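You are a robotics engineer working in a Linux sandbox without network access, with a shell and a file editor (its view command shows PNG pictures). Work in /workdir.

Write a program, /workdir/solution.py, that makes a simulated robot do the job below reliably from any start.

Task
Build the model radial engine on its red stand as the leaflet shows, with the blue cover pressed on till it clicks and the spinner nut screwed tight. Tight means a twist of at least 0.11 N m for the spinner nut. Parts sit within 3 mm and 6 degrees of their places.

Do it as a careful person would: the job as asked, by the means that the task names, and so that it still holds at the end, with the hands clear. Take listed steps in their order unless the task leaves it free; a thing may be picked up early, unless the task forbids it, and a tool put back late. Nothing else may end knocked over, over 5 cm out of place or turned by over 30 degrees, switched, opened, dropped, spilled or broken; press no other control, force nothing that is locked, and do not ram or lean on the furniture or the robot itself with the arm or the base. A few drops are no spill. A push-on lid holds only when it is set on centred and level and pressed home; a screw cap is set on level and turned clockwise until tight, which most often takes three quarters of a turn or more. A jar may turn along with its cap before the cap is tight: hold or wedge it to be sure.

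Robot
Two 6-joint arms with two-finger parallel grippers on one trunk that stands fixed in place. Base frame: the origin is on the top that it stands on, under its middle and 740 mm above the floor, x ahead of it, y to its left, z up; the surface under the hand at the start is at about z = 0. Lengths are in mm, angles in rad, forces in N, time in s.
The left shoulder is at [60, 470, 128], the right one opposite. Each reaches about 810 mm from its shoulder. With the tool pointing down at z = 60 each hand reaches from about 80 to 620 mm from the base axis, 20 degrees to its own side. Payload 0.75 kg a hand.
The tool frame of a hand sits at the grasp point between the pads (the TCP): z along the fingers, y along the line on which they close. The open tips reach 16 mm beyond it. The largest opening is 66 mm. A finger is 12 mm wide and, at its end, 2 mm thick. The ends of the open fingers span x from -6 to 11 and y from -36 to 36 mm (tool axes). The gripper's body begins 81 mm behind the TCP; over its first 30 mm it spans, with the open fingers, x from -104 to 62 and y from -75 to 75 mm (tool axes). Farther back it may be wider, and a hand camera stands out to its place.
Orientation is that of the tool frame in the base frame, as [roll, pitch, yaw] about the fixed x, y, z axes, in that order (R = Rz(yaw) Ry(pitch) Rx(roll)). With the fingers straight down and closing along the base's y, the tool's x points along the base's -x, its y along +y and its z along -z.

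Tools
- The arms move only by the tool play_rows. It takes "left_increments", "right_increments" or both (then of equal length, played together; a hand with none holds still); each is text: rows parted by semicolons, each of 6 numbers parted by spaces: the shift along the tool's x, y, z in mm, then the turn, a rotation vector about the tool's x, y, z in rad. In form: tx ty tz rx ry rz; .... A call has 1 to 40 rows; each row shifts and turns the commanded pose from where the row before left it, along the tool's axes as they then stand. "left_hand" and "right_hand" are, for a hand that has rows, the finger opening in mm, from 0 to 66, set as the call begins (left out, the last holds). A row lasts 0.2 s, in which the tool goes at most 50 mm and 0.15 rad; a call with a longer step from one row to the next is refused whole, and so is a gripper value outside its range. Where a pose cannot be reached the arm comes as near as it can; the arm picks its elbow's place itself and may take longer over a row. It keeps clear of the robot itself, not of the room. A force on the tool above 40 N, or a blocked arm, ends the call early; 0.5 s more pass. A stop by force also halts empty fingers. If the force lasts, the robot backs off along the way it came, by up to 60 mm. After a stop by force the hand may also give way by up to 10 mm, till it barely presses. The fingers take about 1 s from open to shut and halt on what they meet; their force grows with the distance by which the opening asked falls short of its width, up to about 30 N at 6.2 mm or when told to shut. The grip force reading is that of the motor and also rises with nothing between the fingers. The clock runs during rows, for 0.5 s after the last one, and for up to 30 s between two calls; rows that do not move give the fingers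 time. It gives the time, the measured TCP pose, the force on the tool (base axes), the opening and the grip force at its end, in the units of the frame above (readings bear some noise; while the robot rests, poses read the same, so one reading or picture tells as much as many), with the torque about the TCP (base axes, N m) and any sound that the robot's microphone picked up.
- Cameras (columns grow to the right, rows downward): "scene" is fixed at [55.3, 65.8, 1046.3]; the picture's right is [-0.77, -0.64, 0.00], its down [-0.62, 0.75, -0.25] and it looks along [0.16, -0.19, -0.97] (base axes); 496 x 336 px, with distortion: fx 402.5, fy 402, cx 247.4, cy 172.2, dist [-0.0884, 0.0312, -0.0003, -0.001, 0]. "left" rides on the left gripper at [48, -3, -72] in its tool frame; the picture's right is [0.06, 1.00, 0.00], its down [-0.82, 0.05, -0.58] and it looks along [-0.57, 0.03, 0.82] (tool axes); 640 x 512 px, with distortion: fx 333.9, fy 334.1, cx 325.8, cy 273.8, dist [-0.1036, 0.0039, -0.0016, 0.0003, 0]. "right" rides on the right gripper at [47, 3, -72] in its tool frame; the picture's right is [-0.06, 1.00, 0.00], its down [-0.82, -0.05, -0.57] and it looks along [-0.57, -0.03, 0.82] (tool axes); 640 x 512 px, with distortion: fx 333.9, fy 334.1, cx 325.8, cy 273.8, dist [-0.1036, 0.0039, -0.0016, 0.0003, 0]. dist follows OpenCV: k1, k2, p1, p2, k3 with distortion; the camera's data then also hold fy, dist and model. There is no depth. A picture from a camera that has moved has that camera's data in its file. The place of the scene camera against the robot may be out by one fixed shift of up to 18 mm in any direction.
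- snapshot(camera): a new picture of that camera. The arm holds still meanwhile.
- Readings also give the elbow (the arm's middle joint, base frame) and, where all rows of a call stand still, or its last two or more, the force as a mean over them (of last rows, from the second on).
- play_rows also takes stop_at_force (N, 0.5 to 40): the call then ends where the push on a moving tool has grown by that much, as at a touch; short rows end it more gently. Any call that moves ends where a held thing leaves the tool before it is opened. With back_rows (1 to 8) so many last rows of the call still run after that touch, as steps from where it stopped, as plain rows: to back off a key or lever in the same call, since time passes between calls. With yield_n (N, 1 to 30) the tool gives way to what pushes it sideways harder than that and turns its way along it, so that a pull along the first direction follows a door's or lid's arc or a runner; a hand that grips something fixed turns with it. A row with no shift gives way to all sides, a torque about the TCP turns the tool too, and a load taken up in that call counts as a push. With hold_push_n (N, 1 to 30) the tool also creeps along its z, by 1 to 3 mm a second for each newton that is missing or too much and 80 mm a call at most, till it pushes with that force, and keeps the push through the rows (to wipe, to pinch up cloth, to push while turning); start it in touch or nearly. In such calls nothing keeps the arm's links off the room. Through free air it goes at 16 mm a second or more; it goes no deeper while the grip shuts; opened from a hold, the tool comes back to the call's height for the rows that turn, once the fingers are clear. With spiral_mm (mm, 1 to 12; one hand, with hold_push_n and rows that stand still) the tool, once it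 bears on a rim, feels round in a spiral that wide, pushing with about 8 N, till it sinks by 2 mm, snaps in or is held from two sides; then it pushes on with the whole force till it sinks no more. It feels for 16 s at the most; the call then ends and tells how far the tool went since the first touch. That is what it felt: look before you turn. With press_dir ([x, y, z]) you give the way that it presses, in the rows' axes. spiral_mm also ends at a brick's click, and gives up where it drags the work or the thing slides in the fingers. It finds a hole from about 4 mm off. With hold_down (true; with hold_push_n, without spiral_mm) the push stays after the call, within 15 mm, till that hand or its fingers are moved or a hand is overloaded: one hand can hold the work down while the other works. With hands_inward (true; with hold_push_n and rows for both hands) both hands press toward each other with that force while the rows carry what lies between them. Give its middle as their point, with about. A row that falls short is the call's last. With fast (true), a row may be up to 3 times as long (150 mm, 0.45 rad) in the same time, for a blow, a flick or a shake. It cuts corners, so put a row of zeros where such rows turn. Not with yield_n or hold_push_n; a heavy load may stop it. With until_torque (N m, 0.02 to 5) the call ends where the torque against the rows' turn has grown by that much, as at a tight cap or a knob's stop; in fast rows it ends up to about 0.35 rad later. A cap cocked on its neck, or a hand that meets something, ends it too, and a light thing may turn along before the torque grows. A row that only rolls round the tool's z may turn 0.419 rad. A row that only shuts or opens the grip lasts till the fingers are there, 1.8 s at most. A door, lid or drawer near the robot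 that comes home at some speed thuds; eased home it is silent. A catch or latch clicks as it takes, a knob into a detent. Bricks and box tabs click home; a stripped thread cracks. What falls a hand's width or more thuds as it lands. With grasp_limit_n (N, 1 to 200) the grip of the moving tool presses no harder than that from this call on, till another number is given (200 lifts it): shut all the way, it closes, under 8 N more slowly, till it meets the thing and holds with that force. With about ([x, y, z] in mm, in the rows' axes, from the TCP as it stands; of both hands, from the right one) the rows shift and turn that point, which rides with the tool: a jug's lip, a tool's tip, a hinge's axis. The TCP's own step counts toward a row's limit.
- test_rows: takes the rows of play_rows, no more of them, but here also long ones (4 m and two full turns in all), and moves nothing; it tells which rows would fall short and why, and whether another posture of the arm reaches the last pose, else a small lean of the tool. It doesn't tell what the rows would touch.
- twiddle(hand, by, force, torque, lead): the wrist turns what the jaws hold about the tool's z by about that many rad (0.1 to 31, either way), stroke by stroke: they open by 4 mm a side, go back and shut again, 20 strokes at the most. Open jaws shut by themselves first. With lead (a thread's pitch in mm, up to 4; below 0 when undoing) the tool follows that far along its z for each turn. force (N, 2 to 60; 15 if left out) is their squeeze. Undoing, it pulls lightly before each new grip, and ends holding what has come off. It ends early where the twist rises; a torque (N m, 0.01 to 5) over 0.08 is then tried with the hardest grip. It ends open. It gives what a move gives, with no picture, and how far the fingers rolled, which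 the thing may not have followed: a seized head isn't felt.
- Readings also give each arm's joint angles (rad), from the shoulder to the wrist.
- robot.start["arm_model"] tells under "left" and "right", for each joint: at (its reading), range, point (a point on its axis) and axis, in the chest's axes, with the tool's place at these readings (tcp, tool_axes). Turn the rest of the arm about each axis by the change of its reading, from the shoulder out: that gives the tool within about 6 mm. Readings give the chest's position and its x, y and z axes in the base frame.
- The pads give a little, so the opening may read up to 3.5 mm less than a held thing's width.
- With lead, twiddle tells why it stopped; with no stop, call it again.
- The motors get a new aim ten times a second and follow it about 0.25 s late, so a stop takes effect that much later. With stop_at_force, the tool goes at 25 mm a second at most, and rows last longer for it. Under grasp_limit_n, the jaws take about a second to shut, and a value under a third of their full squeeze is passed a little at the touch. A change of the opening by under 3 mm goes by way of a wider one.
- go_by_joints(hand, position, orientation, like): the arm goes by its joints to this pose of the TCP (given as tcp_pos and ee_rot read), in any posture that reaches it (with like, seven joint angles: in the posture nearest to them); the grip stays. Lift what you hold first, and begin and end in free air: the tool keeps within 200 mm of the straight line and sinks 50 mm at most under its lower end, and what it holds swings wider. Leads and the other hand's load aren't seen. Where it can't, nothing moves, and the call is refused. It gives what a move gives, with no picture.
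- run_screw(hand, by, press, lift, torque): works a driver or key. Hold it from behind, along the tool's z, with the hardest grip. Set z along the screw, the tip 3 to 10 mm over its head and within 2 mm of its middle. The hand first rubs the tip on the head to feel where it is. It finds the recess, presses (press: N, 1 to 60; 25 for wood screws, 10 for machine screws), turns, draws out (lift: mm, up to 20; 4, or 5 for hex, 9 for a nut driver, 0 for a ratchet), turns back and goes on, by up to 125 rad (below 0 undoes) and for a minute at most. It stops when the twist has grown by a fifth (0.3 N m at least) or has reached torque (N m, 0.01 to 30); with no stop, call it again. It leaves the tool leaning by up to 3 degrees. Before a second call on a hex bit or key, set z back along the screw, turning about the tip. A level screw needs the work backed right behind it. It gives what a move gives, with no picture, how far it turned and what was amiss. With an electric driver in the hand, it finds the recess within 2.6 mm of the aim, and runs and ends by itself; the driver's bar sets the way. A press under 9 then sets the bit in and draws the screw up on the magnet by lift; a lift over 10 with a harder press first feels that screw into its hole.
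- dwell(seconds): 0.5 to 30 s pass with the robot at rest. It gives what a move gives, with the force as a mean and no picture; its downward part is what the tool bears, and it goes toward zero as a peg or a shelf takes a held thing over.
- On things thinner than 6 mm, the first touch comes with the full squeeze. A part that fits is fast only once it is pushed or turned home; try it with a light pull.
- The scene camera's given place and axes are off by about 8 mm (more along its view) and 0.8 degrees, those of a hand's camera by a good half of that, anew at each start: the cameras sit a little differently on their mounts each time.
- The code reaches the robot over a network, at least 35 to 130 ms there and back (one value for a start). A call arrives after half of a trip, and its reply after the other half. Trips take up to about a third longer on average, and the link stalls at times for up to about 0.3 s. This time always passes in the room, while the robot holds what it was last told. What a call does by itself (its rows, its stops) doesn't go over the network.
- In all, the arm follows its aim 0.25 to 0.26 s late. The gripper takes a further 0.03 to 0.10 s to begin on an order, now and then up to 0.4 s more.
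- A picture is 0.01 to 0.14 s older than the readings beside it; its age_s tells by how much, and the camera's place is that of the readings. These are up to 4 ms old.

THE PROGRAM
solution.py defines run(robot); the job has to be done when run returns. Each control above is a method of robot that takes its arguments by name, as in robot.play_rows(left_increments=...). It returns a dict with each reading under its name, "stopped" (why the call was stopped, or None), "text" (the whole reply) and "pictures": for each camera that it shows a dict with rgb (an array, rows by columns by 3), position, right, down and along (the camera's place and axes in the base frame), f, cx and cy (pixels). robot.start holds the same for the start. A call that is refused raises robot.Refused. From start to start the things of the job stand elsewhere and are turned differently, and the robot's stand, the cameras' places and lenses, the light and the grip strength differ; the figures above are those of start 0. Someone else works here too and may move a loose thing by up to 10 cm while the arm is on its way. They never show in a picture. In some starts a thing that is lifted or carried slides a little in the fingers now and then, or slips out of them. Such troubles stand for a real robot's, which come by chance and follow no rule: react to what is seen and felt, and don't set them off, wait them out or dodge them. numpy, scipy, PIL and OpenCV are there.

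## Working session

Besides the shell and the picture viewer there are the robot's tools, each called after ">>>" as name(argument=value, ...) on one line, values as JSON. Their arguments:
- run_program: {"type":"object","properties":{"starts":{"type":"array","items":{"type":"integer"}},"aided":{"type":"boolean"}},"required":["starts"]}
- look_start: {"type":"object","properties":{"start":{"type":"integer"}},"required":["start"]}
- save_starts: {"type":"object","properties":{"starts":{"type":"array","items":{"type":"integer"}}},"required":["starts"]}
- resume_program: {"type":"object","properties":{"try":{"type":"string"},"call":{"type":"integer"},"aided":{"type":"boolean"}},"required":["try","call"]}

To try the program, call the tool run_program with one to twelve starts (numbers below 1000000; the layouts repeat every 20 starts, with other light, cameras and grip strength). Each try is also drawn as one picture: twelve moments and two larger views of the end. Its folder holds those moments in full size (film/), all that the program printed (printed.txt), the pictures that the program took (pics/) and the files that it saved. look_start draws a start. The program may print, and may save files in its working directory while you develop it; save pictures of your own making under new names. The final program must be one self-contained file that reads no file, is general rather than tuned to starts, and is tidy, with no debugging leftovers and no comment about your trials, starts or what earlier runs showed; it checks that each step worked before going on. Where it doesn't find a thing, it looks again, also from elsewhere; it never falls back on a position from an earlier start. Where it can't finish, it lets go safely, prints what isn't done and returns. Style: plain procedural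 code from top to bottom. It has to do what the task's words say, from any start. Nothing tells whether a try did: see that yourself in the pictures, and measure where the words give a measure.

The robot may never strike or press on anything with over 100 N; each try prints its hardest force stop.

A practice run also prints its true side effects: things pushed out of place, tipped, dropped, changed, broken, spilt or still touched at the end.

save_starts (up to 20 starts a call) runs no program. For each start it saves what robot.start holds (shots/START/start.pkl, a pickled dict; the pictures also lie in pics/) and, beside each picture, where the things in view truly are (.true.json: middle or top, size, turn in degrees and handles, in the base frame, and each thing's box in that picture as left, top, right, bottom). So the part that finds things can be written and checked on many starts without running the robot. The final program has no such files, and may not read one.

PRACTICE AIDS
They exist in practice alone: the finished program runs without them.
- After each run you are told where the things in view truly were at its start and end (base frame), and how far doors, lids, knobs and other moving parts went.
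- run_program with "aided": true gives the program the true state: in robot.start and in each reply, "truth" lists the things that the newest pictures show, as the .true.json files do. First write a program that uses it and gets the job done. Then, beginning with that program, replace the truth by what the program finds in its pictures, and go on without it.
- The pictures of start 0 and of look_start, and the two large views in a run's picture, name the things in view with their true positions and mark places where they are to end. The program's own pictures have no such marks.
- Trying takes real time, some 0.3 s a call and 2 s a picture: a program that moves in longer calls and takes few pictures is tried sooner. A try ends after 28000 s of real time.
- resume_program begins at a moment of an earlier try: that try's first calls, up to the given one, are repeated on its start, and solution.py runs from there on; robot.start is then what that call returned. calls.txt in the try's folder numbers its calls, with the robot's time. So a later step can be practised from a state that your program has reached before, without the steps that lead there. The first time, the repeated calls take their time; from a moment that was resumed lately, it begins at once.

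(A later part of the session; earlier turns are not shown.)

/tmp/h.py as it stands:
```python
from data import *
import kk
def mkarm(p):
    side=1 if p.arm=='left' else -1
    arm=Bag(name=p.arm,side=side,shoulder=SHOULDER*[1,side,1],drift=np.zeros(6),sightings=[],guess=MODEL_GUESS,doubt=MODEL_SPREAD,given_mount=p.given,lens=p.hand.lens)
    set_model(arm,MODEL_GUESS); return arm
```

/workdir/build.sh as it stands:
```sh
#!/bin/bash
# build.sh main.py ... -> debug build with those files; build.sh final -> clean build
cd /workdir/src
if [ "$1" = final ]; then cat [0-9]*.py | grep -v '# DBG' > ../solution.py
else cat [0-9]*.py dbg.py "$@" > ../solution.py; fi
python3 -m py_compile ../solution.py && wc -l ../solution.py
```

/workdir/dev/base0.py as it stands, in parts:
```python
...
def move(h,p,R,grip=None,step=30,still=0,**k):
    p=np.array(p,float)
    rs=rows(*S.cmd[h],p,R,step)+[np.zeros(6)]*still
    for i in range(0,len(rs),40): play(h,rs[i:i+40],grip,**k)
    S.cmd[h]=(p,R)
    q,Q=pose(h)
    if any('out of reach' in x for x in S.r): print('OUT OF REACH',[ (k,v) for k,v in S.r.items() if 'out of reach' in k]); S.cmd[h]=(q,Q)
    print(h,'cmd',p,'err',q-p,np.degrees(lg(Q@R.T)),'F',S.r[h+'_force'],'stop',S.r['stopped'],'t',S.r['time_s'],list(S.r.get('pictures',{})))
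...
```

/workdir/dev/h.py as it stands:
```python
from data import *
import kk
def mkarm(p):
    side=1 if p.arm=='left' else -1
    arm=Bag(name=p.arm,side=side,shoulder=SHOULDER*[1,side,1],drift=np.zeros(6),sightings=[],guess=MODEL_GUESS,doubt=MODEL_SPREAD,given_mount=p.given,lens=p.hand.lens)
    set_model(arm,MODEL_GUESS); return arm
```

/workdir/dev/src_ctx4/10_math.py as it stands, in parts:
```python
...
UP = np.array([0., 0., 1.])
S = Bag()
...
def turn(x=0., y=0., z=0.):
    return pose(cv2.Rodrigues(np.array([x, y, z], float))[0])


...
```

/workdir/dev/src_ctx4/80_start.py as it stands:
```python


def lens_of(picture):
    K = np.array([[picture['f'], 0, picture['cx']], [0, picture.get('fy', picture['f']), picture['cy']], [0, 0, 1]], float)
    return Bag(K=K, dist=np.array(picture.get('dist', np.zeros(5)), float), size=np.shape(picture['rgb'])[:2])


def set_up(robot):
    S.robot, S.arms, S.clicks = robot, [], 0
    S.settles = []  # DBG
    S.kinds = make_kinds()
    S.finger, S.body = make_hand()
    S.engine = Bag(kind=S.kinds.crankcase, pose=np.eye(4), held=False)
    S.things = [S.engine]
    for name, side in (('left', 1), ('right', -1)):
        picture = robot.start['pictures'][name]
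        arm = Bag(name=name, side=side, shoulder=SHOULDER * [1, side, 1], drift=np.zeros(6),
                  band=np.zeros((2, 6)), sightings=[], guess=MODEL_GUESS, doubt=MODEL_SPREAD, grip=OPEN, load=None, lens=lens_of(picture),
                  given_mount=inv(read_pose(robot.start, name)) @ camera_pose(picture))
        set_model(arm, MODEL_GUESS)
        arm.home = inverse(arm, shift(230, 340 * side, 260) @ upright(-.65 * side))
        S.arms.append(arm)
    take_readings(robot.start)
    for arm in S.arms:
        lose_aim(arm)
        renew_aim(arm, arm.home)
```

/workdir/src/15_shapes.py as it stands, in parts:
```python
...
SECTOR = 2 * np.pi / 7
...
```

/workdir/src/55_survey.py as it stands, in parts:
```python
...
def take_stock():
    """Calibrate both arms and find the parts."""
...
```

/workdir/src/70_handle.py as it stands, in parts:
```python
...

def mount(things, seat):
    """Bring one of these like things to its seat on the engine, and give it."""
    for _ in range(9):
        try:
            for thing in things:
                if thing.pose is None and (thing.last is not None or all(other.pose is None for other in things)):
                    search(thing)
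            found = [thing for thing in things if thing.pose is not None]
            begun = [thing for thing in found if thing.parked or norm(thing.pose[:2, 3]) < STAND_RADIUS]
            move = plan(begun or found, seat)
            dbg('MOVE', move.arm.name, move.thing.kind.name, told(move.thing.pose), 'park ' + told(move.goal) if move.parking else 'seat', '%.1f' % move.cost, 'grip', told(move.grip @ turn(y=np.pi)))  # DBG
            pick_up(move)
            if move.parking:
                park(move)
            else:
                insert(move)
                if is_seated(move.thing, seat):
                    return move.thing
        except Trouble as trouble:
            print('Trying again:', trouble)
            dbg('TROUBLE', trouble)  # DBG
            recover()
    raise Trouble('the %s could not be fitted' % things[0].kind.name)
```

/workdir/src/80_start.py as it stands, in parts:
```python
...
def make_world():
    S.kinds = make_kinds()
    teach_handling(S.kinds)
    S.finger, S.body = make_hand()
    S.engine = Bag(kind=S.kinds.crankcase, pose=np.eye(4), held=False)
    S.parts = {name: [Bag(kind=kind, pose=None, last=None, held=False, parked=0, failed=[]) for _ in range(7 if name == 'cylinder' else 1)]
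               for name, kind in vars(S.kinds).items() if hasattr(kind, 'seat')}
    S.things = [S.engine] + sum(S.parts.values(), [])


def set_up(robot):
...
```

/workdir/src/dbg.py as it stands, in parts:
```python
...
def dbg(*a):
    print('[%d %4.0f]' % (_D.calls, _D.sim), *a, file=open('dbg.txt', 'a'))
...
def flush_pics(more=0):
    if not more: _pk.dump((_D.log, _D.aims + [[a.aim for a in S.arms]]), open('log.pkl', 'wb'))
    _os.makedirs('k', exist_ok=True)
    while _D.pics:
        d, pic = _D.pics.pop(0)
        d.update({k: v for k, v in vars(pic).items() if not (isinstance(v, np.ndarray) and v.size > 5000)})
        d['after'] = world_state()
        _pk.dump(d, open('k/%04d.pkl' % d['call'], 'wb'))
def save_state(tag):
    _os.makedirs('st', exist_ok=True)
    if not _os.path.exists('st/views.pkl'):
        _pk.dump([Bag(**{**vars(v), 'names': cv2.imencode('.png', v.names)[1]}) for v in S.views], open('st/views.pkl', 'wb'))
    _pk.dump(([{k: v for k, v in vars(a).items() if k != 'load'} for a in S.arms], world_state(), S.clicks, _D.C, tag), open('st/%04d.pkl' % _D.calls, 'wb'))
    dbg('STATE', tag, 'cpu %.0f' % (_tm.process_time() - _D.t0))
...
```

```bash
cd /workdir; python3 - <<'E'
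p='/workdir/src/70_handle.py'; s=open(p).read()
s=s.replace('''def mount(things, seat):
    """Bring one of these like things to its seat on the engine, and give it."""
''','''def mount(name, slot):
    """Bring a loose part of this kind to its seat on the engine."""
    things = [thing for thing in S.parts[name] if not thing.done]
    seat = turn(z=slot * SECTOR) @ things[0].kind.seat
''').replace("                    return move.thing\n","                    move.thing.done = True\n                    return\n")
open(p,'w').write(s)
p='/workdir/src/80_start.py'; s=open(p).read()
s=s.replace("held=False, parked=0, failed=[]) for _ in range(7 if name == 'cylinder' else 1)]","held=False, done=False, parked=0, failed=[])\n                      for _ in range(7 if name == 'cylinder' else 1)]")
open(p,'w').write(s)
E
cat > src/90_run.py <<'E'


STEPS = ([('exhaust', 0)] + [('cylinder', slot) for slot in (0, 1, 6, 2, 5, 3, 4)]
         + [(name, 0) for name in ('cover', 'ignition', 'housing', 'propeller', 'spacer', 'nut')])


def build():
    for name, slot in STEPS[sum(getattr(thing, 'done', 0) for thing in S.things):]:
        save_state('%s %d' % (name, slot))  # DBG
        mount(name, slot)
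    save_state('tighten')  # DBG


def run(robot):
    set_up(robot)
    try:
        take_stock()
        build()
    except Trouble as trouble:
        print('Not done:', trouble)
        dbg('GIVEN UP', trouble)  # DBG
    finally:  # DBG
        flush_pics()  # DBG
E
./build.sh
```

```text
1799 ../solution.py
```

>>> run_program(starts=[41,56,52], aided=true)

```text
start 41: the program ran to its end; ended at 1339 s after 691 calls; force stops 0; side effects: none; picture: runs/013_start41/film.png
truly, at the start (base frame, mm): exhaust ring middle [401.0, -146.0, 23.0], turned -90.0 degrees; finned cylinder middle [154.0, 258.0, 14.0], turned -74.0 degrees; finned cylinder middle [372.0, 245.0, 26.0], turned 99.0 degrees; finned cylinder middle [172.0, 193.0, 18.0], turned -162.0 degrees; finned cylinder middle [240.0, 368.0, 14.0], turned -131.0 degrees; finned cylinder middle [462.0, 203.0, 25.0], turned -70.0 degrees; finned cylinder middle [372.0, 177.0, 25.0], turned 165.0 degrees; finned cylinder middle [472.0, 352.0, 14.0], turned -40.0 degrees; ignition ring middle [289.0, -182.0, 23.0], turned -90.0 degrees; gear housing middle [170.0, 45.0, 9.0], turned 40.0 degrees; wooden propeller middle [159.0, -127.0, 6.0], turned -87.0 degrees; hub spacer middle [223.0, -78.0, 22.0], turned -90.0 degrees; blue cover middle [293.0, -86.0, 28.0], turned -90.0 degrees; spinner nut middle [223.0, -134.0, 30.0], turned -90.0 degrees; crankcase middle [373.0, 50.0, 73.0], turned -90.0 degrees; engine project board middle [335.0, 50.0, 13.0], turned -90.0 degrees
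truly, at the end (base frame, mm): exhaust ring middle [373.0, 50.0, 38.0], turned -57.0 degrees; finned cylinder middle [407.0, 92.0, 59.0], turned 51.0 degrees; finned cylinder middle [361.0, 102.0, 59.0], turned 103.0 degrees; finned cylinder middle [406.0, 8.0, 59.0], turned -51.0 degrees; finned cylinder middle [427.0, 50.0, 59.0], turned 0.0 degrees; finned cylinder middle [361.0, -2.0, 59.0], turned -103.0 degrees; finned cylinder middle [325.0, 73.0, 59.0], turned 154.0 degrees; finned cylinder middle [325.0, 27.0, 59.0], turned -154.0 degrees; ignition ring middle [370.0, 44.0, 87.0], turned 75.0 degrees; gear housing middle [170.0, 45.0, 9.0], turned 40.0 degrees; wooden propeller middle [159.0, -127.0, 6.0], turned -87.0 degrees; hub spacer middle [223.0, -78.0, 22.0], turned -90.0 degrees; blue cover middle [373.0, 50.0, 77.0], turned 96.0 degrees; spinner nut middle [223.0, -134.0, 30.0], turned -90.0 degrees; engine leaflet middle [597.0, 16.0, 133.0], turned -90.0 degrees; crankcase middle [373.0, 50.0, 73.0], turned -90.0 degrees
Trying again: the ignition ring slipped out of the fingers
Trying again: the ignition ring is nowhere to be seen
Trying again: the ignition ring is nowhere to be seen
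Trying again: the ignition ring is nowhere to be seen
Trying again: the ignition ring is nowhere to be seen
Trying again: the ignition ring is nowhere to be seen
Trying again: the ignition ring is nowhere to be seen
Trying again: the ignition ring is nowhere to be seen
Trying again: the ignition ring is nowhere to be seen
Not done: the ignition ring could not be fitted

start 56: the program ran to its end; ended at 633 s after 326 calls; force stops 0; side effects: re cyl5 is still touched; picture: runs/013_start56/film.png
truly, at the start (base frame, mm): exhaust ring middle [401.0, -246.0, 23.0], turned -90.0 degrees; finned cylinder middle [386.0, 264.0, 14.0], turned -34.0 degrees; finned cylinder middle [405.0, 126.0, 27.0], turned -145.0 degrees; finned cylinder middle [242.0, 194.0, 25.0], turned -2.0 degrees; finned cylinder middle [155.0, 127.0, 12.0], turned 33.0 degrees; finned cylinder middle [240.0, 259.0, 14.0], turned 27.0 degrees; finned cylinder middle [472.0, 258.0, 14.0], turned -20.0 degrees; finned cylinder middle [159.0, 7.0, 14.0], turned 107.0 degrees; ignition ring middle [289.0, -282.0, 23.0], turned -90.0 degrees; gear housing middle [155.0, -206.0, 9.0], turned 68.0 degrees; wooden propeller middle [231.0, -2.0, 24.0], turned -90.0 degrees; hub spacer middle [223.0, -178.0, 22.0], turned -90.0 degrees; blue cover middle [293.0, -186.0, 28.0], turned -90.0 degrees; spinner nut middle [223.0, -234.0, 30.0], turned -90.0 degrees; crankcase middle [373.0, -50.0, 73.0], turned -90.0 degrees; engine project board middle [335.0, -50.0, 13.0], turned -90.0 degrees
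truly, at the end (base frame, mm): exhaust ring middle [373.0, -50.0, 38.0], turned 25.0 degrees; finned cylinder middle [439.0, -123.0, 38.0], turned 9.0 degrees; finned cylinder middle [407.0, -8.0, 59.0], turned 51.0 degrees; finned cylinder middle [406.0, -92.0, 59.0], turned -52.0 degrees; finned cylinder middle [155.0, 127.0, 12.0], turned 33.0 degrees; finned cylinder middle [240.0, 259.0, 14.0], turned 27.0 degrees; finned cylinder middle [474.0, 256.0, 48.0], turned -20.0 degrees; finned cylinder middle [426.0, -50.0, 59.0], turned 0.0 degrees; ignition ring middle [289.0, -282.0, 23.0], turned -90.0 degrees; gear housing middle [155.0, -206.0, 9.0], turned 68.0 degrees; wooden propeller middle [231.0, -2.0, 24.0], turned -90.0 degrees; hub spacer middle [223.0, -178.0, 22.0], turned -90.0 degrees; blue cover middle [293.0, -186.0, 28.0], turned -90.0 degrees; spinner nut middle [223.0, -234.0, 30.0], turned -90.0 degrees; engine leaflet middle [596.0, -29.0, 133.0], turned -92.0 degrees; crankcase middle [373.0, -50.0, 73.0], turned -90.0 degrees
Trying again: the finned cylinder is not where it was
Trying again: the finned cylinder did not stay on the engine
Trying again: the finned cylinder is nowhere to be seen
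Trying again: no free way for the left hand
Not done: no free way for the left hand

start 52: the program ran to its end; ended at 576 s after 384 calls; force stops 0; side effects: none; picture: runs/013_start52/film.png
truly, at the start (base frame, mm): exhaust ring middle [401.0, -196.0, 23.0], turned -90.0 degrees; finned cylinder middle [437.0, 237.0, 25.0], turned -90.0 degrees; finned cylinder middle [279.0, 208.0, 25.0], turned 162.0 degrees; finned cylinder middle [204.0, 139.0, 25.0], turned 30.0 degrees; finned cylinder middle [432.0, 124.0, 25.0], turned 97.0 degrees; finned cylinder middle [203.0, 277.0, 25.0], turned -70.0 degrees; finned cylinder middle [153.0, 70.0, 12.0], turned 61.0 degrees; finned cylinder middle [351.0, 152.0, 25.0], turned 130.0 degrees; ignition ring middle [289.0, -232.0, 23.0], turned -90.0 degrees; gear housing middle [340.0, -297.0, 9.0], turned 130.0 degrees; wooden propeller middle [427.0, 319.0, 6.0], turned -5.0 degrees; hub spacer middle [223.0, -128.0, 22.0], turned -90.0 degrees; blue cover middle [154.0, -273.0, 10.0], turned -69.0 degrees; spinner nut middle [223.0, -184.0, 30.0], turned -90.0 degrees; crankcase middle [373.0, 0.0, 73.0], turned -90.0 degrees; engine project board middle [335.0, 0.0, 13.0], turned -90.0 degrees
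truly, at the end (base frame, mm): exhaust ring middle [373.0, 1.0, 38.0], turned 42.0 degrees; finned cylinder middle [361.0, -51.0, 59.0], turned -102.0 degrees; finned cylinder middle [361.0, 53.0, 59.0], turned 104.0 degrees; finned cylinder middle [407.0, -41.0, 59.0], turned -51.0 degrees; finned cylinder middle [406.0, 43.0, 59.0], turned 52.0 degrees; finned cylinder middle [426.0, 2.0, 59.0], turned 1.0 degrees; finned cylinder middle [153.0, 70.0, 12.0], turned 61.0 degrees; finned cylinder middle [324.0, 24.0, 59.0], turned 155.0 degrees; ignition ring middle [289.0, -232.0, 23.0], turned -90.0 degrees; gear housing middle [340.0, -297.0, 9.0], turned 130.0 degrees; wooden propeller middle [427.0, 319.0, 6.0], turned -5.0 degrees; hub spacer middle [223.0, -128.0, 22.0], turned -90.0 degrees; blue cover middle [154.0, -273.0, 10.0], turned -69.0 degrees; spinner nut middle [223.0, -184.0, 30.0], turned -90.0 degrees; crankcase middle [373.0, 1.0, 73.0], turned -89.0 degrees; engine project board middle [335.0, 0.0, 13.0], turned -90.0 degrees
Trying again: no free way for the left hand
Trying again: no free way for the left hand
Trying again: no free way for the left hand
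Trying again: no free way for the left hand
Trying again: no free way for the left hand
Trying again: no free way for the left hand
Trying again: no free way for the left hand
Trying again: no free way for the left hand
Trying again: no free way for the left hand
Not done: the finned cylinder could not be fitted
```

```bash
cd /workdir
grep -v "squares\|  spot" runs/013_start41/dbg.txt | cut -c1-190 | head -120
```

```text
[16   32] tips [ 0.16  1.06  1.49 -0.14  0.26 -0.45] 0.47 251
[16   32] left misfit [0.7 1.  1.  0.5 1.1 1.  1.1 0.7] zero [ 0.92  0.   -0.49 -2.9   1.86 -1.27] stand [368.76  48.5    1.02] mount [-6.07 -3.71  5.74]
[31   63] tips [ 2.19  0.33 -0.05  0.26 -0.21  0.56] 0.39 251
[31   63] right misfit [1.5 1.2 0.7 1.8 1.3 0.9 1.2 1.5] zero [ 0.52  0.04  0.02 -1.38 -0.95 -0.71] stand [374.43  49.64  -0.52] mount [3.42 4.7  0.39]
[31   63] STATE exhaust 0 cpu 13
[31   63] MOVE right exhaust ring (29.1 -195.7 17.2 | -0.0 0.0 -3.8) seat 0.4 grip (-3.1 -58.2 14.8 | 10.0 0.0 180.0)
[34   82]    place exhaust ring (28.6 -195.4 17.4 | 0.1 0.2 -49.3) moved (-0.5 0.3 0.2 | 0.1 0.2 -0.5) 0.69 0.92 T:-1 -1 +1 z23 y-90 t0 E0 0 0
[36   86]    at grip [ 0.61 -0.15  0.92]
[37   88]    shut 9.2 33.0
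[40   92]    in hand (1.1 0.2 1.0 | -0.6 -4.2 -0.7) 0.39 0.74 w 9.0
[42   96]    in hand (-0.6 0.8 0.2 | -2.8 -2.7 -1.1) 0.37 0.70 w 9.0
[42   96]    engine (0.5 0.2 0.5 | 0.0 -0.0 -0.2) 0.42 455 grid [ 2.66  0.08 -0.31  0.03  0.22 -0.04]
[44  103]    in hand (0.4 1.3 5.9 | -3.1 5.5 -0.3) 0.63 0.72 w 9.0
[44  103]    engine (0.3 0.6 0.1 | -0.0 -0.0 -0.7) 0.35 325 grid [ 2.76  0.25 -0.53  0.04  0.15 -0.02]
[51  112] unsettled [-0.76  0.36 -0.01] [ 0.15 -0.1  -0.03]
[51  112]    over gate [ 0.76 -0.36  9.51]
[52  114]    by arm [1.4  0.95 3.13]
[53  114]    in hand (0.1 0.2 0.1 | -0.1 1.0 0.1) 0.63 0.74 w 9.0
[53  114]    engine (0.2 0.9 -0.0 | -0.0 -0.0 -0.3) 0.37 318 grid [ 2.44  0.27 -0.4   0.    0.11  0.01]
[53  114]    gate 6 [-2.42  0.79  3.3 ] T:+0 -1 +1 z42 y-57 t1 E0 0 0
[54  116]    down [3.23 0.75 0.16]
[58  121]    engine (0.1 0.8 -0.1 | -0.0 0.0 -0.2) 0.40 429 grid [ 2.6   0.24 -0.78  0.07  0.16 -0.01]
[58  121]    place exhaust ring (0.2 1.0 32.2 | 0.1 0.1 -16.4) moved (-3.2 -0.6 -1.0 | 1.0 1.7 -0.8) 0.68 0.75 T:-0 -1 +1 z38 y-57 t0 E0 0 0
[58  121]    ON exhaust ring (0.0 0.2 -0.7 | 0.1 0.1 -1.2)
[58  121] STATE cylinder 0 cpu 16
[58  121] MOVE left finned cylinder (-133.3 318.8 12.0 | -0.0 0.0 -131.3) seat 0.5 grip (-4.9 1.9 10.8 | -10.0 -0.0 0.0)
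[61  133]    place finned cylinder (-133.2 318.8 12.3 | 0.5 0.7 -131.4) moved (0.1 -0.1 0.3 | 0.5 0.7 -0.2) 0.59 0.83 T:-0 -1 -0 z14 y-131 t0
[65  139]    at grip [-0.23  0.51 -0.84]
[66  141]    shut 21.8 32.9
[69  145]    in hand (-1.3 0.1 -0.6 | 0.8 0.8 0.2) 0.55 0.80 w 21.8
[71  151]    in hand (-0.0 0.0 -0.3 | -1.0 -0.9 -0.1) 0.54 0.89 w 21.8
[71  151]    engine (0.3 0.2 0.1 | -0.1 -0.1 0.3) 0.51 178 grid [ 0.13  0.74 -0.3  -0.07  0.03 -0.08]
[73  153]    in hand (0.2 0.0 0.6 | 0.2 1.3 -0.1) 0.56 0.92 w 21.8
[73  153]    engine (0.2 0.3 0.3 | -0.0 -0.0 0.2) 0.53 141 grid [ 0.34  0.58  0.   -0.11  0.03 -0.1 ]
[78  159]    over gate [-0.01  0.27 21.89]
[79  161]    by arm [-0.16 -0.29 16.09]
[80  161]    in hand (-0.1 0.0 0.2 | 0.0 -0.2 0.0) 0.56 0.92 w 21.8
[80  161]    engine (0.3 0.3 0.2 | -0.0 -0.0 0.0) 0.49 139 grid [ 0.46  1.04 -0.39 -0.07  0.07 -0.09]
[80  161]    gate 19 [-0.23  0.24 15.45] T:+0 +0 -0 z74 y1 t1 E0 0 0
[81  164]    down [-0.57  0.46  1.28]
[85  169]    engine (0.4 -0.1 -0.4 | -0.2 -0.0 0.0) 0.59 220 grid [ 0.21  0.88 -0.48 -0.08  0.05 -0.05]
[85  169]    place finned cylinder (53.3 0.4 57.8 | 0.7 3.9 -0.2) moved (-0.2 -0.3 -0.3 | 0.7 2.9 -0.2) 0.62 0.92 T:+1 -0 -1 z59 y0 t2 E0 0 0
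[85  169]    ON finned cylinder (-0.7 0.2 1.2 | 0.9 3.9 -0.2)
[85  169] STATE cylinder 1 cpu 18
[85  169] MOVE left finned cylinder (-219.6 208.3 12.0 | -0.0 -0.0 -73.8) seat 0.1 grip (-3.4 0.0 10.5 | 0.0 8.0 0.0)
[87  175]    place finned cylinder (-219.6 208.3 12.3 | 0.5 -1.4 -73.4) moved (-0.0 0.1 0.3 | 0.5 -1.4 0.3) 0.61 0.91 T:+1 -1 -0 z14 y-74 t0
[89  179]    at grip [0.29 0.69 0.47]
[90  180]    shut 22.1 32.7
[93  184]    in hand (-0.9 0.2 0.3 | 2.3 -0.4 1.4) 0.55 0.86 w 22.1
[95  191]    in hand (-0.1 -0.0 0.1 | -1.9 0.1 -0.7) 0.54 0.92 w 22.1
[95  191]    engine (0.1 0.3 -0.1 | -0.0 0.1 -0.2) 0.49 185 grid [-0.4   1.1  -0.14 -0.12  0.12 -0.05]
[97  193]    in hand (0.4 -0.0 -0.4 | -0.1 0.9 -0.1) 0.52 0.93 w 22.1
[97  193]    engine (0.2 0.2 0.3 | -0.0 0.1 -0.0) 0.53 148 grid [-0.2   1.07 -0.13 -0.12  0.12 -0.03]
[104  202] unsettled [-0.57 -0.26 -1.44] [ 0.57 -0.19  0.1 ]
[104  202]    over gate [ 0.57  0.26 23.94]
[105  204]    by arm [-0.47 -0.41 13.54]
[106  204]    in hand (0.1 -0.0 -0.0 | 0.2 0.3 -0.3) 0.52 0.91 w 22.1
[106  204]    engine (0.2 0.3 0.3 | 0.0 0.0 -0.1) 0.53 148 grid [-0.67  1.   -0.25 -0.09  0.09 -0.04]
[106  204]    gate 19 [ 0.07 -0.58 13.62] T:+0 +0 -0 z72 y51 t1 E0 0 0
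[107  207]    down [-0.82 -0.64  2.07]
[111  212]    engine (0.1 0.2 -0.3 | -0.1 0.1 -0.2) 0.49 217 grid [-0.55  1.42  0.04 -0.1   0.13 -0.03]
[111  212]    place finned cylinder (33.7 41.4 58.4 | -3.2 2.9 51.6) moved (0.6 -0.0 -0.6 | -3.1 1.4 0.4) 0.64 0.93 T:+0 +1 -1 z59 y51 t2 E0 0 0
[111  212]    ON finned cylinder (-0.6 -0.4 1.8 | 0.2 4.1 0.4)
[111  212] STATE cylinder 6 cpu 22
[111  212] MOVE left finned cylinder (-200.3 143.6 16.1 | 2.8 -10.5 -161.8) seat 0.6 grip (-6.5 -2.0 11.2 | 9.9 -8.1 -1.4)
[113  221]    place finned cylinder (-200.5 144.0 16.4 | 3.6 -10.3 -162.1) moved (-0.2 0.4 0.3 | 0.8 0.1 -0.1) 0.62 0.78 T:-0 -1 -0 z18 y-162 t10 E0 0 0
[118  229]    at grip [-0.75 -0.59 -0.41]
[119  230]    shut 21.8 33.3
[122  234]    in hand (-1.4 0.0 -0.8 | 0.4 0.0 0.2) 0.58 0.66 w 21.8
[124  241]    in hand (0.2 -0.0 -0.0 | -0.3 0.2 0.1) 0.56 0.85 w 21.8
[124  241]    engine (0.6 0.2 0.2 | -0.0 -0.0 -0.4) 0.50 174 grid [1.02 0.29 0.7  0.15 0.12 0.01]
[126  243]    in hand (-0.1 0.0 0.1 | 0.1 -0.1 -0.0) 0.58 0.86 w 21.8
[126  243]    engine (0.5 0.3 0.5 | 0.0 0.0 -0.3) 0.47 170 grid [1.17 0.32 0.8  0.15 0.14 0.03]
[133  252] unsettled [1.17 0.77 0.01] [ 0.14 -0.02 -0.43]
[133  252]    over gate [-1.17 -0.77 22.49]
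[134  253]    by arm [ 0.38 -0.02 12.9 ]
[135  253]    in hand (0.1 -0.0 -0.3 | 0.3 0.1 -0.1) 0.59 0.81 w 21.8
[135  253]    engine (0.5 0.2 0.5 | 0.0 -0.0 -0.2) 0.45 142 grid [1.2  0.13 0.64 0.18 0.19 0.02]
[135  253]    gate 19 [-0.74  0.77 12.71] T:+0 -1 -1 z71 y-52 t1 E0 0 0
[136  256]    down [ 0.3  -0.55  2.42]
[140  261]    engine (-0.2 -0.1 1.4 | -0.2 0.1 0.1) 0.48 227 grid [0.85 0.53 0.63 0.06 0.06 0.06]
[140  261]    place finned cylinder (33.4 -41.3 58.3 | 0.8 3.6 -51.5) moved (-0.6 1.3 -3.6 | -0.1 2.7 0.0) 0.67 0.88 T:+1 -1 -1 z59 y-51 t3 E0 0 0
[140  261]    ON finned cylinder (-0.4 0.3 -0.1 | -2.0 3.0 -0.2)
[140  261] STATE cylinder 2 cpu 25
[140  261] MOVE left finned cylinder (-0.5 195.8 23.0 | -0.0 -0.0 98.3) seat 0.1 grip (-3.4 0.0 10.5 | 0.0 8.0 0.0)
[142  268]    place finned cylinder (-0.3 195.9 23.7 | -1.9 1.1 99.1) moved (0.2 0.2 0.7 | -1.9 1.1 0.8) 0.59 0.92 T:-1 -1 +0 z26 y99 t2 E0 0 0
[145  273]    at grip [-0.27  0.46  0.89]
[146  275]    shut 22.3 33.0
[149  279]    in hand (0.4 0.5 0.2 | 1.1 -0.8 -1.6) 0.59 0.86 w 22.3
[151  282]    in hand (-0.3 -0.0 0.3 | -0.1 -0.7 0.2) 0.60 0.90 w 22.3
[151  282]    engine (0.1 0.0 -0.4 | -0.1 0.0 0.1) 0.55 151 grid [-1.07  0.66 -0.5  -0.1   0.04 -0.06]
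[153  284]    in hand (0.0 -0.0 -0.1 | -0.0 -0.1 -0.1) 0.60 0.90 w 22.3
[153  284]    engine (0.0 0.1 -0.0 | -0.1 0.0 0.1) 0.56 141 grid [-1.14  0.67 -0.51 -0.08  0.02 -0.05]
[155  287]    over gate [ 0.17  0.14 22.44]
[156  288]    by arm [ 1.74 -1.85 19.34]
[157  288]    in hand (-0.2 0.1 0.3 | -0.4 -0.1 0.2) 0.60 0.89 w 22.3
[157  288]    engine (-0.0 0.2 -0.0 | -0.0 0.0 0.0) 0.50 141 grid [-1.2   0.78 -0.45 -0.12  0.03 -0.04]
[157  288]    gate 19 [ 2.85 -1.25 19.17] T:+0 -0 -0 z78 y103 t2 E0 0 0
[160  291]    in hand (0.1 -0.0 -0.1 | 0.2 0.1 0.0) 0.60 0.91 w 22.3
[160  291]    engine (-0.0 0.1 -0.0 | -0.1 0.0 0.1) 0.53 140 grid [-1.08  0.98 -0.35 -0.13  0.03 -0.04]
[166  299]    over gate [ 0.05  0.03 22.2 ]
[167  301]    by arm [-1.14 -0.2  12.34]
[168  301]    in hand (0.5 -0.3 -0.7 | 0.9 4.2 -0.4) 0.56 0.89 w 22.3
[168  301]    engine (0.1 0.2 0.2 | -0.0 -0.0 0.0) 0.51 131 grid [-1.13  0.66 -0.36 -0.12  0.02 -0.07]
[168  301]    gate 19 [ 0.7  -0.61 14.66] T:-0 +1 -1 z71 y103 t1 E0 0 0
[169  303]    down [-0.29 -1.61  4.04]
[173  308]    engine (-0.0 0.7 0.6 | 0.3 0.1 -0.0) 0.46 214 grid [-0.98  0.89 -0.47 -0.11  0.09 -0.04]
[173  308]    place finned cylinder (-11.2 51.6 59.1 | -6.0 -0.6 103.2) moved (0.9 0.2 -0.3 | -2.2 0.2 0.5) 0.58 0.92 T:-1 +0 -2 z59 y103 t2 E0 0 0
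[173  308]    ON finned cylinder (-1.2 -0.4 1.3 | 0.8 6.3 0.3)
[173  308] MOVE left finned cylinder (-11.2 51.6 59.1 | -6.0 -0.6 103.2) seat 0.1 grip (-3.4 0.0 10.5 | 0.0 8.0 0.0)
[175  310]    engine (-0.2 0.7 0.8 | 0.2 0.2 -0.1) 0.48 218 grid [-1.01  0.56 -0.48 -0.11  0.07 -0.06]
[175  310]    place finned cylinder (-11.6 52.4 58.0 | -3.2 0.3 103.0) moved (-0.3 0.8 -1.1 | 2.8 0.8 -0.2) 0.58 0.92 T:-1 -0 -1 z59 y103 t2 E0 0 0
[178  315]    at grip [-0.48  0.25 -0.98]
[179  317]    shut 22.1 32.7
[182  321]    in hand (-0.0 0.3 0.1 | -0.6 -0.9 0.3) 0.59 0.89 w 22.1
[184  322]    in hand (-0.0 0.0 0.1 | -0.2 0.3 0.0) 0.56 0.89 w 22.1
[184  322]    engine (-0.1 -0.0 -0.6 | -0.1 0.0 0.0) 0.55 150 grid [-1.13  0.72 -0.44 -0.08  0.03 -0.06]
[186  324]    in hand (0.0 -0.0 -0.1 | 0.0 -0.2 -0.0) 0.58 0.89 w 22.1
[186  324]    engine (0.0 0.0 -0.2 | -0.1 0.0 0.1) 0.55 143 grid [-1.07  0.77 -0.51 -0.08  0.03 -0.04]
[193  333] unsettled [-1.15  1.   -0.24] [ 0.38  0.31 -0.1 ]
```

```bash
cd /workdir; grep -v "squares\|  spot" runs/013_start41/dbg.txt | cut -c1-170 | sed -n '/STATE cover/,$p' | head -52; echo; for r in 013_start41 013_start52 013_start56; do echo $r; grep "over gate\|by arm\|  gate \| ON " runs/$r/dbg.txt | sed 's/^\[[0-9]* *[0-9]*\] *//' | awk '/over gate/{printf "%s", $0; next} /by arm/{printf " | %s", $0; next} /^gate/{print " | " $0; next} {print}' | tr -s ' ' | cut -c1-150; done
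```

```text
[329  528] STATE cover 0 cpu 39
[329  528] MOVE right blue cover (-80.0 -136.2 18.0 | 0.0 0.0 -4.0) seat 1.4 grip (8.4 0.0 26.7 | 0.0 20.0 0.0)
[332  538]    place blue cover (-80.1 -136.0 18.5 | -0.0 0.0 25.5) moved (-0.1 0.3 0.5 | -0.0 0.0 -0.5) 0.63 0.98 T:+0 -0 -0 z28 y-90 t0 E0 0 0
[335  543]    at grip [-0.69 -0.72  0.24]
[336  544]    shut 30.2 32.6
[339  548]    in hand (-0.1 0.0 -1.0 | 0.1 0.2 0.1) 0.61 0.92 w 30.2
[342  558]    in hand (0.0 0.0 -0.0 | 0.1 0.2 -0.0) 0.54 0.73 w 30.4
[342  558]    engine (0.9 0.7 0.3 | 0.1 -0.1 -0.4) 0.46 159 grid [ 2.55  0.54  0.25  0.04  0.17 -0.1 ]
[344  560]    in hand (-0.0 -0.0 0.0 | -0.2 -0.0 0.8) 0.54 0.77 w 30.4
[344  560]    engine (1.0 0.8 0.1 | 0.1 -0.1 -0.7) 0.45 157 grid [ 2.6   0.61  0.02  0.04  0.19 -0.1 ]
[351  569] unsettled [-0.5  -0.39  2.23] [0.05 0.66 0.05]
[351  569]    over gate [ 0.5   0.39 69.27]
[352  570]    by arm [ 0.17 -0.61 58.53]
[353  570]    in hand (0.0 -0.0 -0.1 | -0.2 -0.1 0.5) 0.57 0.78 w 30.4
[353  570]    engine (1.4 0.8 -0.1 | 0.0 -0.0 -0.6) 0.45 162 grid [ 2.53  0.68  0.1   0.02  0.18 -0.1 ]
[353  570]    gate 68 [-3.53 -2.04 59.02] T:+0 +0 -1 z135 y95 t1 E0 0 0
[355  572]    in hand (0.1 0.1 -0.1 | -0.2 0.1 0.1) 0.59 0.77 w 30.4
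[355  572]    engine (1.2 0.9 0.1 | 0.0 -0.1 -0.4) 0.47 158 grid [ 2.52  0.94  0.31  0.02  0.17 -0.09]
[362  582] unsettled [0.12 0.64 0.82] [-0.29 -0.12 -0.3 ]
[362  582]    over gate [-0.12 -0.64 41.68]
[363  583]    by arm [ 2.14  0.07 32.14]
[364  583]    in hand (0.0 -0.0 0.1 | -0.0 0.2 0.2) 0.57 0.77 w 30.4
[364  583]    engine (1.4 0.9 0.0 | -0.0 0.1 -0.3) 0.45 157 grid [ 2.67  1.01  0.15  0.02  0.19 -0.09]
[364  583]    gate 39 [-1.49 -1.32 31.86] T:-0 +0 -1 z108 y95 t1 E0 0 0
[367  589]    reply play_rows None {'heard': 'snap'}
[367  589]    click at 6
[367  589]    down [2.28 0.06 0.83]
[371  595]    engine (0.9 0.7 0.9 | 0.1 -0.0 -0.7) 0.39 286 grid [ 2.46  1.08 -0.06 -0.    0.18 -0.08]
[371  595]    place blue cover (0.2 -0.2 68.7 | 0.1 -0.1 -151.1) moved (-3.5 -1.2 0.8 | 0.7 -0.9 -0.7) 0.49 0.91 T:-0 +0 -2 z77 y96 t0 E0 0 0
[371  595]    ON blue cover (1.0 0.4 0.8 | 0.0 0.0 -0.4)
[371  595] STATE ignition 0 cpu 42
[371  595] MOVE right ignition ring (-83.9 -232.3 17.5 | -0.0 0.0 -3.6) seat 1.0 grip (8.4 0.0 18.7 | 0.0 20.0 0.0)
[373  602]    place ignition ring (-84.3 -231.9 18.7 | 2.2 1.3 56.2) moved (-0.4 0.4 1.3 | 2.1 1.3 -0.2) 0.61 0.75 T:+0 +0 -0 z23 y-90 t0 E0 0 0
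[377  609]    at grip [-0.49  0.03  0.71]
[378  610]    shut 43.5 33.2
[381  614]    in hand (1.1 0.1 -1.3 | -0.6 1.8 0.4) 0.60 0.81 w 43.5
[383  622]    in hand (-2.6 0.2 3.5 | 0.0 -0.3 0.1) 0.54 0.78 w 43.4
[383  622]    engine (1.1 0.5 0.2 | 0.1 -0.0 -0.9) 0.41 238 grid [ 2.59  0.53  0.15  0.05  0.18 -0.11]
[385  623]    in hand (-0.0 -0.1 -0.0 | 0.2 0.0 0.1) 0.58 0.78 w 43.4
[385  623]    engine (1.2 0.6 0.1 | -0.0 0.0 0.1) 0.44 226 grid [ 2.5   0.76 -0.02  0.04  0.19 -0.09]
[391  631]    over gate [ 0.27 -0.22 63.99]
[392  633]    by arm [-0.15 -1.6  50.74]
[393  633]    in hand (0.1 0.0 -0.2 | -0.2 0.1 0.9) 0.58 0.76 w 43.4
[393  633]    engine (1.0 0.6 0.4 | 0.1 -0.1 -0.3) 0.43 222 grid [ 2.85  0.81  0.29  0.04  0.18 -0.09]
[393  633]    gate 61 [-3.13 -2.7  50.63] T:-1 +0 -1 z129 y68 t2 E0 0 0
[395  636]    in hand (0.5 -0.2 -0.0 | -0.3 3.9 0.1) 0.55 0.74 w 43.4
[395  636]    engine (1.1 0.8 0.6 | -0.0 -0.0 -0.5) 0.37 201 grid [ 2.77  1.22  0.12  0.    0.26 -0.07]
[396  637]    reply play_rows stopped in row 3 (right hand): the held thing left the tool; the commanded pose is now the measured one {'stopped in row 3 (right hand)': 't
[396  637] CUT stopped in row 3 (right hand): the held thing left the tool; the commanded pose is now the measured one []
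[396  637] TROUBLE the ignition ring slipped out of the fingers
[433  731] TROUBLE the ignition ring is nowhere to be seen
[471  812] TROUBLE the ignition ring is nowhere to be seen

013_start41
over gate [ 0.76 -0.36 9.51] | by arm [1.4 0.95 3.13] | gate 6 [-2.42 0.79 3.3 ] T:+0 -1 +1 z42 y-57 t1 E0 0 0
ON exhaust ring (0.0 0.2 -0.7 | 0.1 0.1 -1.2)
over gate [-0.01 0.27 21.89] | by arm [-0.16 -0.29 16.09] | gate 19 [-0.23 0.24 15.45] T:+0 +0 -0 z74 y1 t1 E0 0 0
ON finned cylinder (-0.7 0.2 1.2 | 0.9 3.9 -0.2)
over gate [ 0.57 0.26 23.94] | by arm [-0.47 -0.41 13.54] | gate 19 [ 0.07 -0.58 13.62] T:+0 +0 -0 z72 y51 t1 E0 0 0
ON finned cylinder (-0.6 -0.4 1.8 | 0.2 4.1 0.4)
over gate [-1.17 -0.77 22.49] | by arm [ 0.38 -0.02 12.9 ] | gate 19 [-0.74 0.77 12.71] T:+0 -1 -1 z71 y-52 t1 E0 0 0
ON finned cylinder (-0.4 0.3 -0.1 | -2.0 3.0 -0.2)
over gate [ 0.17 0.14 22.44] | by arm [ 1.74 -1.85 19.34] | gate 19 [ 2.85 -1.25 19.17] T:+0 -0 -0 z78 y103 t2 E0 0 0
over gate [ 0.05 0.03 22.2 ] | by arm [-1.14 -0.2 12.34] | gate 19 [ 0.7 -0.61 14.66] T:-0 +1 -1 z71 y103 t1 E0 0 0
ON finned cylinder (-1.2 -0.4 1.3 | 0.8 6.3 0.3)
over gate [ 1.15 -1. 22.74] | by arm [ 1.36 -0.89 19.39] | gate 19 [ 2.62 -0.58 19.28] T:-0 +0 -0 z78 y103 t2 E0 0 0
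over gate [-0.05 -0.14 23.26] | by arm [-0.6 -0.9 17.89] | gate 19 [ 0.92 -0.9 18.56] T:-0 +0 -0 z76 y102 t1 E0 0 0
over gate [-0.23 0.96 21.8 ] | by arm [-0.59 -1.94 14.61] | gate 19 [ 0.22 -0.32 12.76] T:-1 +0 -1 z72 y103 t4 E0 0 0
ON finned cylinder (-0.3 -0.4 1.7 | 0.6 3.2 0.3)
over gate [-0.2 0.11 22.83] | by arm [-0.29 -0.48 17.96] | gate 19 [-0.8 1.06 17.75] T:-0 -0 -0 z76 y-103 t2 E0 0 0
over gate [-0.06 0.83 23.48] | by arm [-0.07 -0.75 13.41] | gate 19 [-0.48 1.13 13.45] T:-0 -1 -1 z71 y-103 t1 E0 0 0
ON finned cylinder (-0.6 0.4 -0.3 | -0.4 3.4 -0.5)
over gate [ 0.03 -0.31 23.67] | by arm [ 1.41 -2.25 19.89] | gate 19 [ 2.08 -1.24 19.5 ] T:-0 +1 -0 z79 y154 t0 E0 0 0
over gate [-0.73 0.38 23.08] | by arm [-0.06 -1.21 16.77] | gate 19 [ 0.88 0.04 17. ] T:+0 +1 -1 z75 y154 t1 E0 0 0
over gate [-0.66 0.56 23.08] | by arm [-0.39 -1.12 13.75] | gate 19 [-0.02 0.36 13.6 ] T:-0 +1 +0 z73 y154 t2 E0 0 0
ON finned cylinder (-0.6 -0.1 -0.4 | 0.8 3.0 0.1)
over gate [ 0.01 -0.09 22.88] | by arm [ 0.06 -0.27 16.5 ] | gate 19 [ 2.87 0.1 15.22] T:-2 -1 +3 z76 y-155 t0 E0 0 0
ON finned cylinder (-0.3 -0.0 -0.4 | 0.6 2.7 -0.4)
over gate [ 0.5 0.39 69.27] | by arm [ 0.17 -0.61 58.53] | gate 68 [-3.53 -2.04 59.02] T:+0 +0 -1 z135 y95 t1 E0 0 0
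over gate [-0.12 -0.64 41.68] | by arm [ 2.14 0.07 32.14] | gate 39 [-1.49 -1.32 31.86] T:-0 +0 -1 z108 y95 t1 E0 0 0
ON blue cover (1.0 0.4 0.8 | 0.0 0.0 -0.4)
over gate [ 0.27 -0.22 63.99] | by arm [-0.15 -1.6 50.74] | gate 61 [-3.13 -2.7 50.63] T:-1 +0 -1 z129 y68 t2 E0 0 0
013_start52
over gate [-0.44 -0.28 10.25] | by arm [0.45 1.92 0.77] | gate 6 [-0.15 0.14 3.37] T:-1 +1 -1 z40 y41 t1 E0 0 0
ON exhaust ring (0.3 0.5 -1.1 | 0.2 0.1 -0.4)
over gate [-0.06 0.17 21.86] | by arm [-0.36 -1.02 17.88] | gate 19 [-0.71 -0.98 19.11] T:+1 -0 -1 z76 y0 t2 E0 0 0
over gate [ 0.2 0.04 21.67] | by arm [-0.21 -1.21 18.16] | gate 19 [ 0.06 -0.88 18.58] T:+0 -0 -0 z77 y0 t2 E0 0 0
over gate [ 0.98 -0.31 23.87] | by arm [ 1.15 -2.79 20.08] | gate 19 [ 2.3 -3.55 18.61] T:-1 -0 +1 z79 y-1 t1 E0 0 0
over gate [-0.37 0.78 23.23] | by arm [-0.68 -0.66 17.32] | gate 19 [-0.13 0.27 17.26] T:+0 +0 -0 z76 y0 t1 E0 0 0
over gate [-1.74 0.78 18.99] | by arm [-1.56 0.19 17.77] | gate 19 [-0.3 0.31 16.71] T:-0 -1 -1 z75 y0 t1 E0 0 0
over gate [ 0.05 -0.24 20.86] | by arm [ 0.04 -0.38 13.11] | gate 19 [-0.88 0.29 14.54] T:-0 -0 -1 z72 y1 t1 E0 1 1
ON finned cylinder (-0.3 -0.1 -0.4 | 0.7 3.0 0.4)
over gate [-1.17 1.97 20.79] | by arm [-0.99 -0.29 10.81] | gate 19 [-0.39 -0.11 11.23] T:+0 -0 -0 z70 y52 t0 E0 1 1
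ON finned cylinder (-0.6 0.1 1.0 | 0.2 3.8 0.2)
over gate [-0.22 -0.85 24.28] | by arm [ 0.19 1.44 17.24] | gate 19 [ 0.22 0.83 17.89] T:-1 -0 -1 z76 y-50 t1 E0 1 1
over gate [ 0.16 -0.47 20.27] | by arm [-0. 1.45 14.85] | gate 19 [-0.14 0.21 14.66] T:-1 -0 -0 z74 y-50 t3 E0 1 1
ON finned cylinder (-1.6 -0.3 2.0 | -0.5 4.2 -0.1)
over gate [-0.05 0.2 22.5 ] | by arm [-0.63 -1.12 12.85] | gate 19 [ 0.42 -0.5 13.56] T:-0 +1 -1 z72 y103 t1 E0 1 1
ON finned cylinder (-0.7 -0.5 1.5 | -0.1 3.3 -0.3)
over gate [-0.77 3.31 22.17] | by arm [ 0.55 0.23 11.8 ] | gate 19 [-0.27 1.37 12.02] T:-1 -1 -0 z71 y-102 t1 E0 1 1
ON finned cylinder (-0.6 -0.1 0.7 | -0.5 3.2 0.2)
over gate [-0.14 -0.04 23.4 ] | by arm [ 0.74 -0.92 16.64] | gate 19 [ 1.52 -1.92 16.55] T:-3 +1 +4 z79 y157 t3 E0 1 1
over gate [-0.16 -0.05 21.67] | by arm [ 0.95 -1.16 18.22] | gate 19 [ 1.13 -0.68 17.4 ] T:-3 +1 +4 z81 y156 t7 E0 1 1
over gate [-0.69 0.76 21.08] | by arm [ 0.22 -0.96 17.65] | gate 19 [ 0.69 -0.78 17.57] T:-3 +1 +4 z80 y155 t4 E0 1 1
over gate [-0.97 0.32 21.62] | by arm [-0.52 -1.09 17.16] | gate 19 [-0.06 -1.28 17.41] T:-2 +1 +4 z80 y155 t4 E0 1 1
over gate [ 0.22 -0.65 22.3 ] | by arm [ 1.81 -0.86 15.34] | gate 19 [ 2.06 -1.11 16.57] T:-2 +1 +4 z79 y155 t5 E0 1 1
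over gate [-0.81 2.9 22.85] | by arm [ 0.4 1.59 16.61] | gate 19 [ 0.57 1.09 17.12] T:-2 +1 +4 z80 y156 t5 E0 1 1
over gate [-1.96 1.63 21.11] | by arm [-0.38 -0.46 17.33] | gate 19 [-0.02 -0.52 17.53] T:-2 +1 +4 z80 y155 t4 E0 1 1
over gate [-2.47 0.42 19.42] | by arm [-1.61 0.17 17.7 ] | gate 19 [-1.41 -0.23 17.35] T:-2 +0 +3 z80 y156 t5 E0 1 1
over gate [ 0.84 -1.29 22.67] | by arm [ 2.26 -0.8 14.28] | gate 19 [ 2.38 -1.21 14.53] T:-2 +1 +3 z77 y156 t6 E0 1 1
ON finned cylinder (-0.5 -0.4 0.1 | -1.8 2.9 0.1)
013_start56
over gate [0.24 0.04 9.81] | by arm [1.94 1.61 3.92] | gate 6 [ 1.4 -0.94 4.33] T:-1 -0 +0 z43 y25 t1 E0 0 0
over gate [-0.73 -1.64 9.46] | by arm [1.05 0.52 1.72] | gate 6 [ 0.37 -1.39 3.76] T:-1 +0 -2 z40 y25 t1 E0 0 0
over gate [0.37 1.25 9.03] | by arm [0.38 0.1 3.09] | gate 6 [-0.1 -1.76 2.86] T:-1 -0 -0 z41 y25 t1 E0 0 0
ON exhaust ring (0.2 0.3 -1.1 | 0.2 0.1 1.4)
over gate [-0.43 -0.43 21.19] | by arm [-0.18 -0.19 11. ] | gate 19 [-0.63 -0.05 11.5 ] T:+1 -1 +0 z70 y1 t1 E0 0 0
ON finned cylinder (-0.3 0.1 0.5 | -2.0 3.6 -0.3)
over gate [-0.22 0. 22.92] | by arm [-1.2 -0.48 13.94] | gate 19 [-0.18 -0.05 13.32] T:-0 +0 -0 z72 y52 t2 E0 0 0
ON finned cylinder (-0.8 -0.0 0.8 | 0.0 3.6 -0.7)
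over gate [-1.83 -2.47 23.06] | by arm [ 1.39 -1.72 15.41] | gate 19 [-2.32 -1.17 14.43] T:+3 -5 -1 z69 y-50 t19 E0 0 0
over gate [ 0.28 0.08 22.06] | by arm [ 1.14 -0.18 18.94] | gate 19 [ 0.8 -1.89 19.47] T:-1 -0 -0 z78 y-51 t2 E0 0 0
over gate [-0.04 0.11 22.22] | by arm [-0.31 1.22 11.73] | gate 19 [-0.47 -0.14 12.29] T:-0 +0 +0 z71 y-51 t3 E0 0 0
ON finned cylinder (-0.6 -0.3 0.1 | -1.0 3.8 -0.0)
```

```bash
cd /workdir; grep -v "squares\|  spot" runs/013_start56/dbg.txt | cut -c1-170 | sed -n '/STATE cylinder 2/,$p' | head -90 | grep -v "   engine"; echo; grep -v "squares\|  spot" runs/013_start52/dbg.txt | cut -c1-170 | sed -n '/STATE cylinder 4/,$p' | head -8
```

```text
[316  614] STATE cylinder 2 cpu 52
[316  614] MOVE left finned cylinder (99.5 308.3 12.0 | 0.0 -0.0 -19.6) seat 0.1 grip (-3.4 0.0 10.5 | 0.0 8.0 0.0)
[319  622]    place finned cylinder (100.0 308.3 11.6 | -0.6 -2.9 -19.6) moved (0.5 -0.0 -0.4 | -0.6 -2.9 0.0) 0.61 0.93 T:-1 -0 +0 z14 y-20 t0 E0 0 0
[322  628]    at grip [ 0.62  0.01 -0.5 ]
[323  629]    shut 22.3 24.1
[326  633]    in hand (0.2 0.1 -1.9 | 1.3 3.6 0.7) 0.54 0.80 w 22.3
[326  633] TROUBLE no free way for the left hand
[326  633] GIVEN UP no free way for the left hand

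[384  576] STATE cylinder 4 cpu 39
[384  576] MOVE left finned cylinder (-218.8 69.1 12.2 | -80.6 -47.5 47.5) park (-140.0 0.0 23.0 | 0.0 0.0 -60.0) 4.4 grip (0.0 -10.3 12.7 | 50.0 -0.0 90.0)
[384  576] TROUBLE no free way for the left hand
[384  576] MOVE left finned cylinder (-218.8 69.1 12.2 | -80.6 -47.5 47.5) park (-140.0 0.0 23.0 | 0.0 0.0 -60.0) 4.4 grip (0.0 -10.3 12.7 | 50.0 -0.0 90.0)
[384  576] TROUBLE no free way for the left hand
[384  576] MOVE left finned cylinder (-218.8 69.1 12.2 | -80.6 -47.5 47.5) park (-140.0 0.0 23.0 | 0.0 0.0 -60.0) 4.4 grip (0.0 -10.3 12.7 | 50.0 -0.0 90.0)
[384  576] TROUBLE no free way for the left hand
[384  576] MOVE left finned cylinder (-218.8 69.1 12.2 | -80.6 -47.5 47.5) park (-140.0 0.0 23.0 | 0.0 0.0 -60.0) 4.4 grip (0.0 -10.3 12.7 | 50.0 -0.0 90.0)
```

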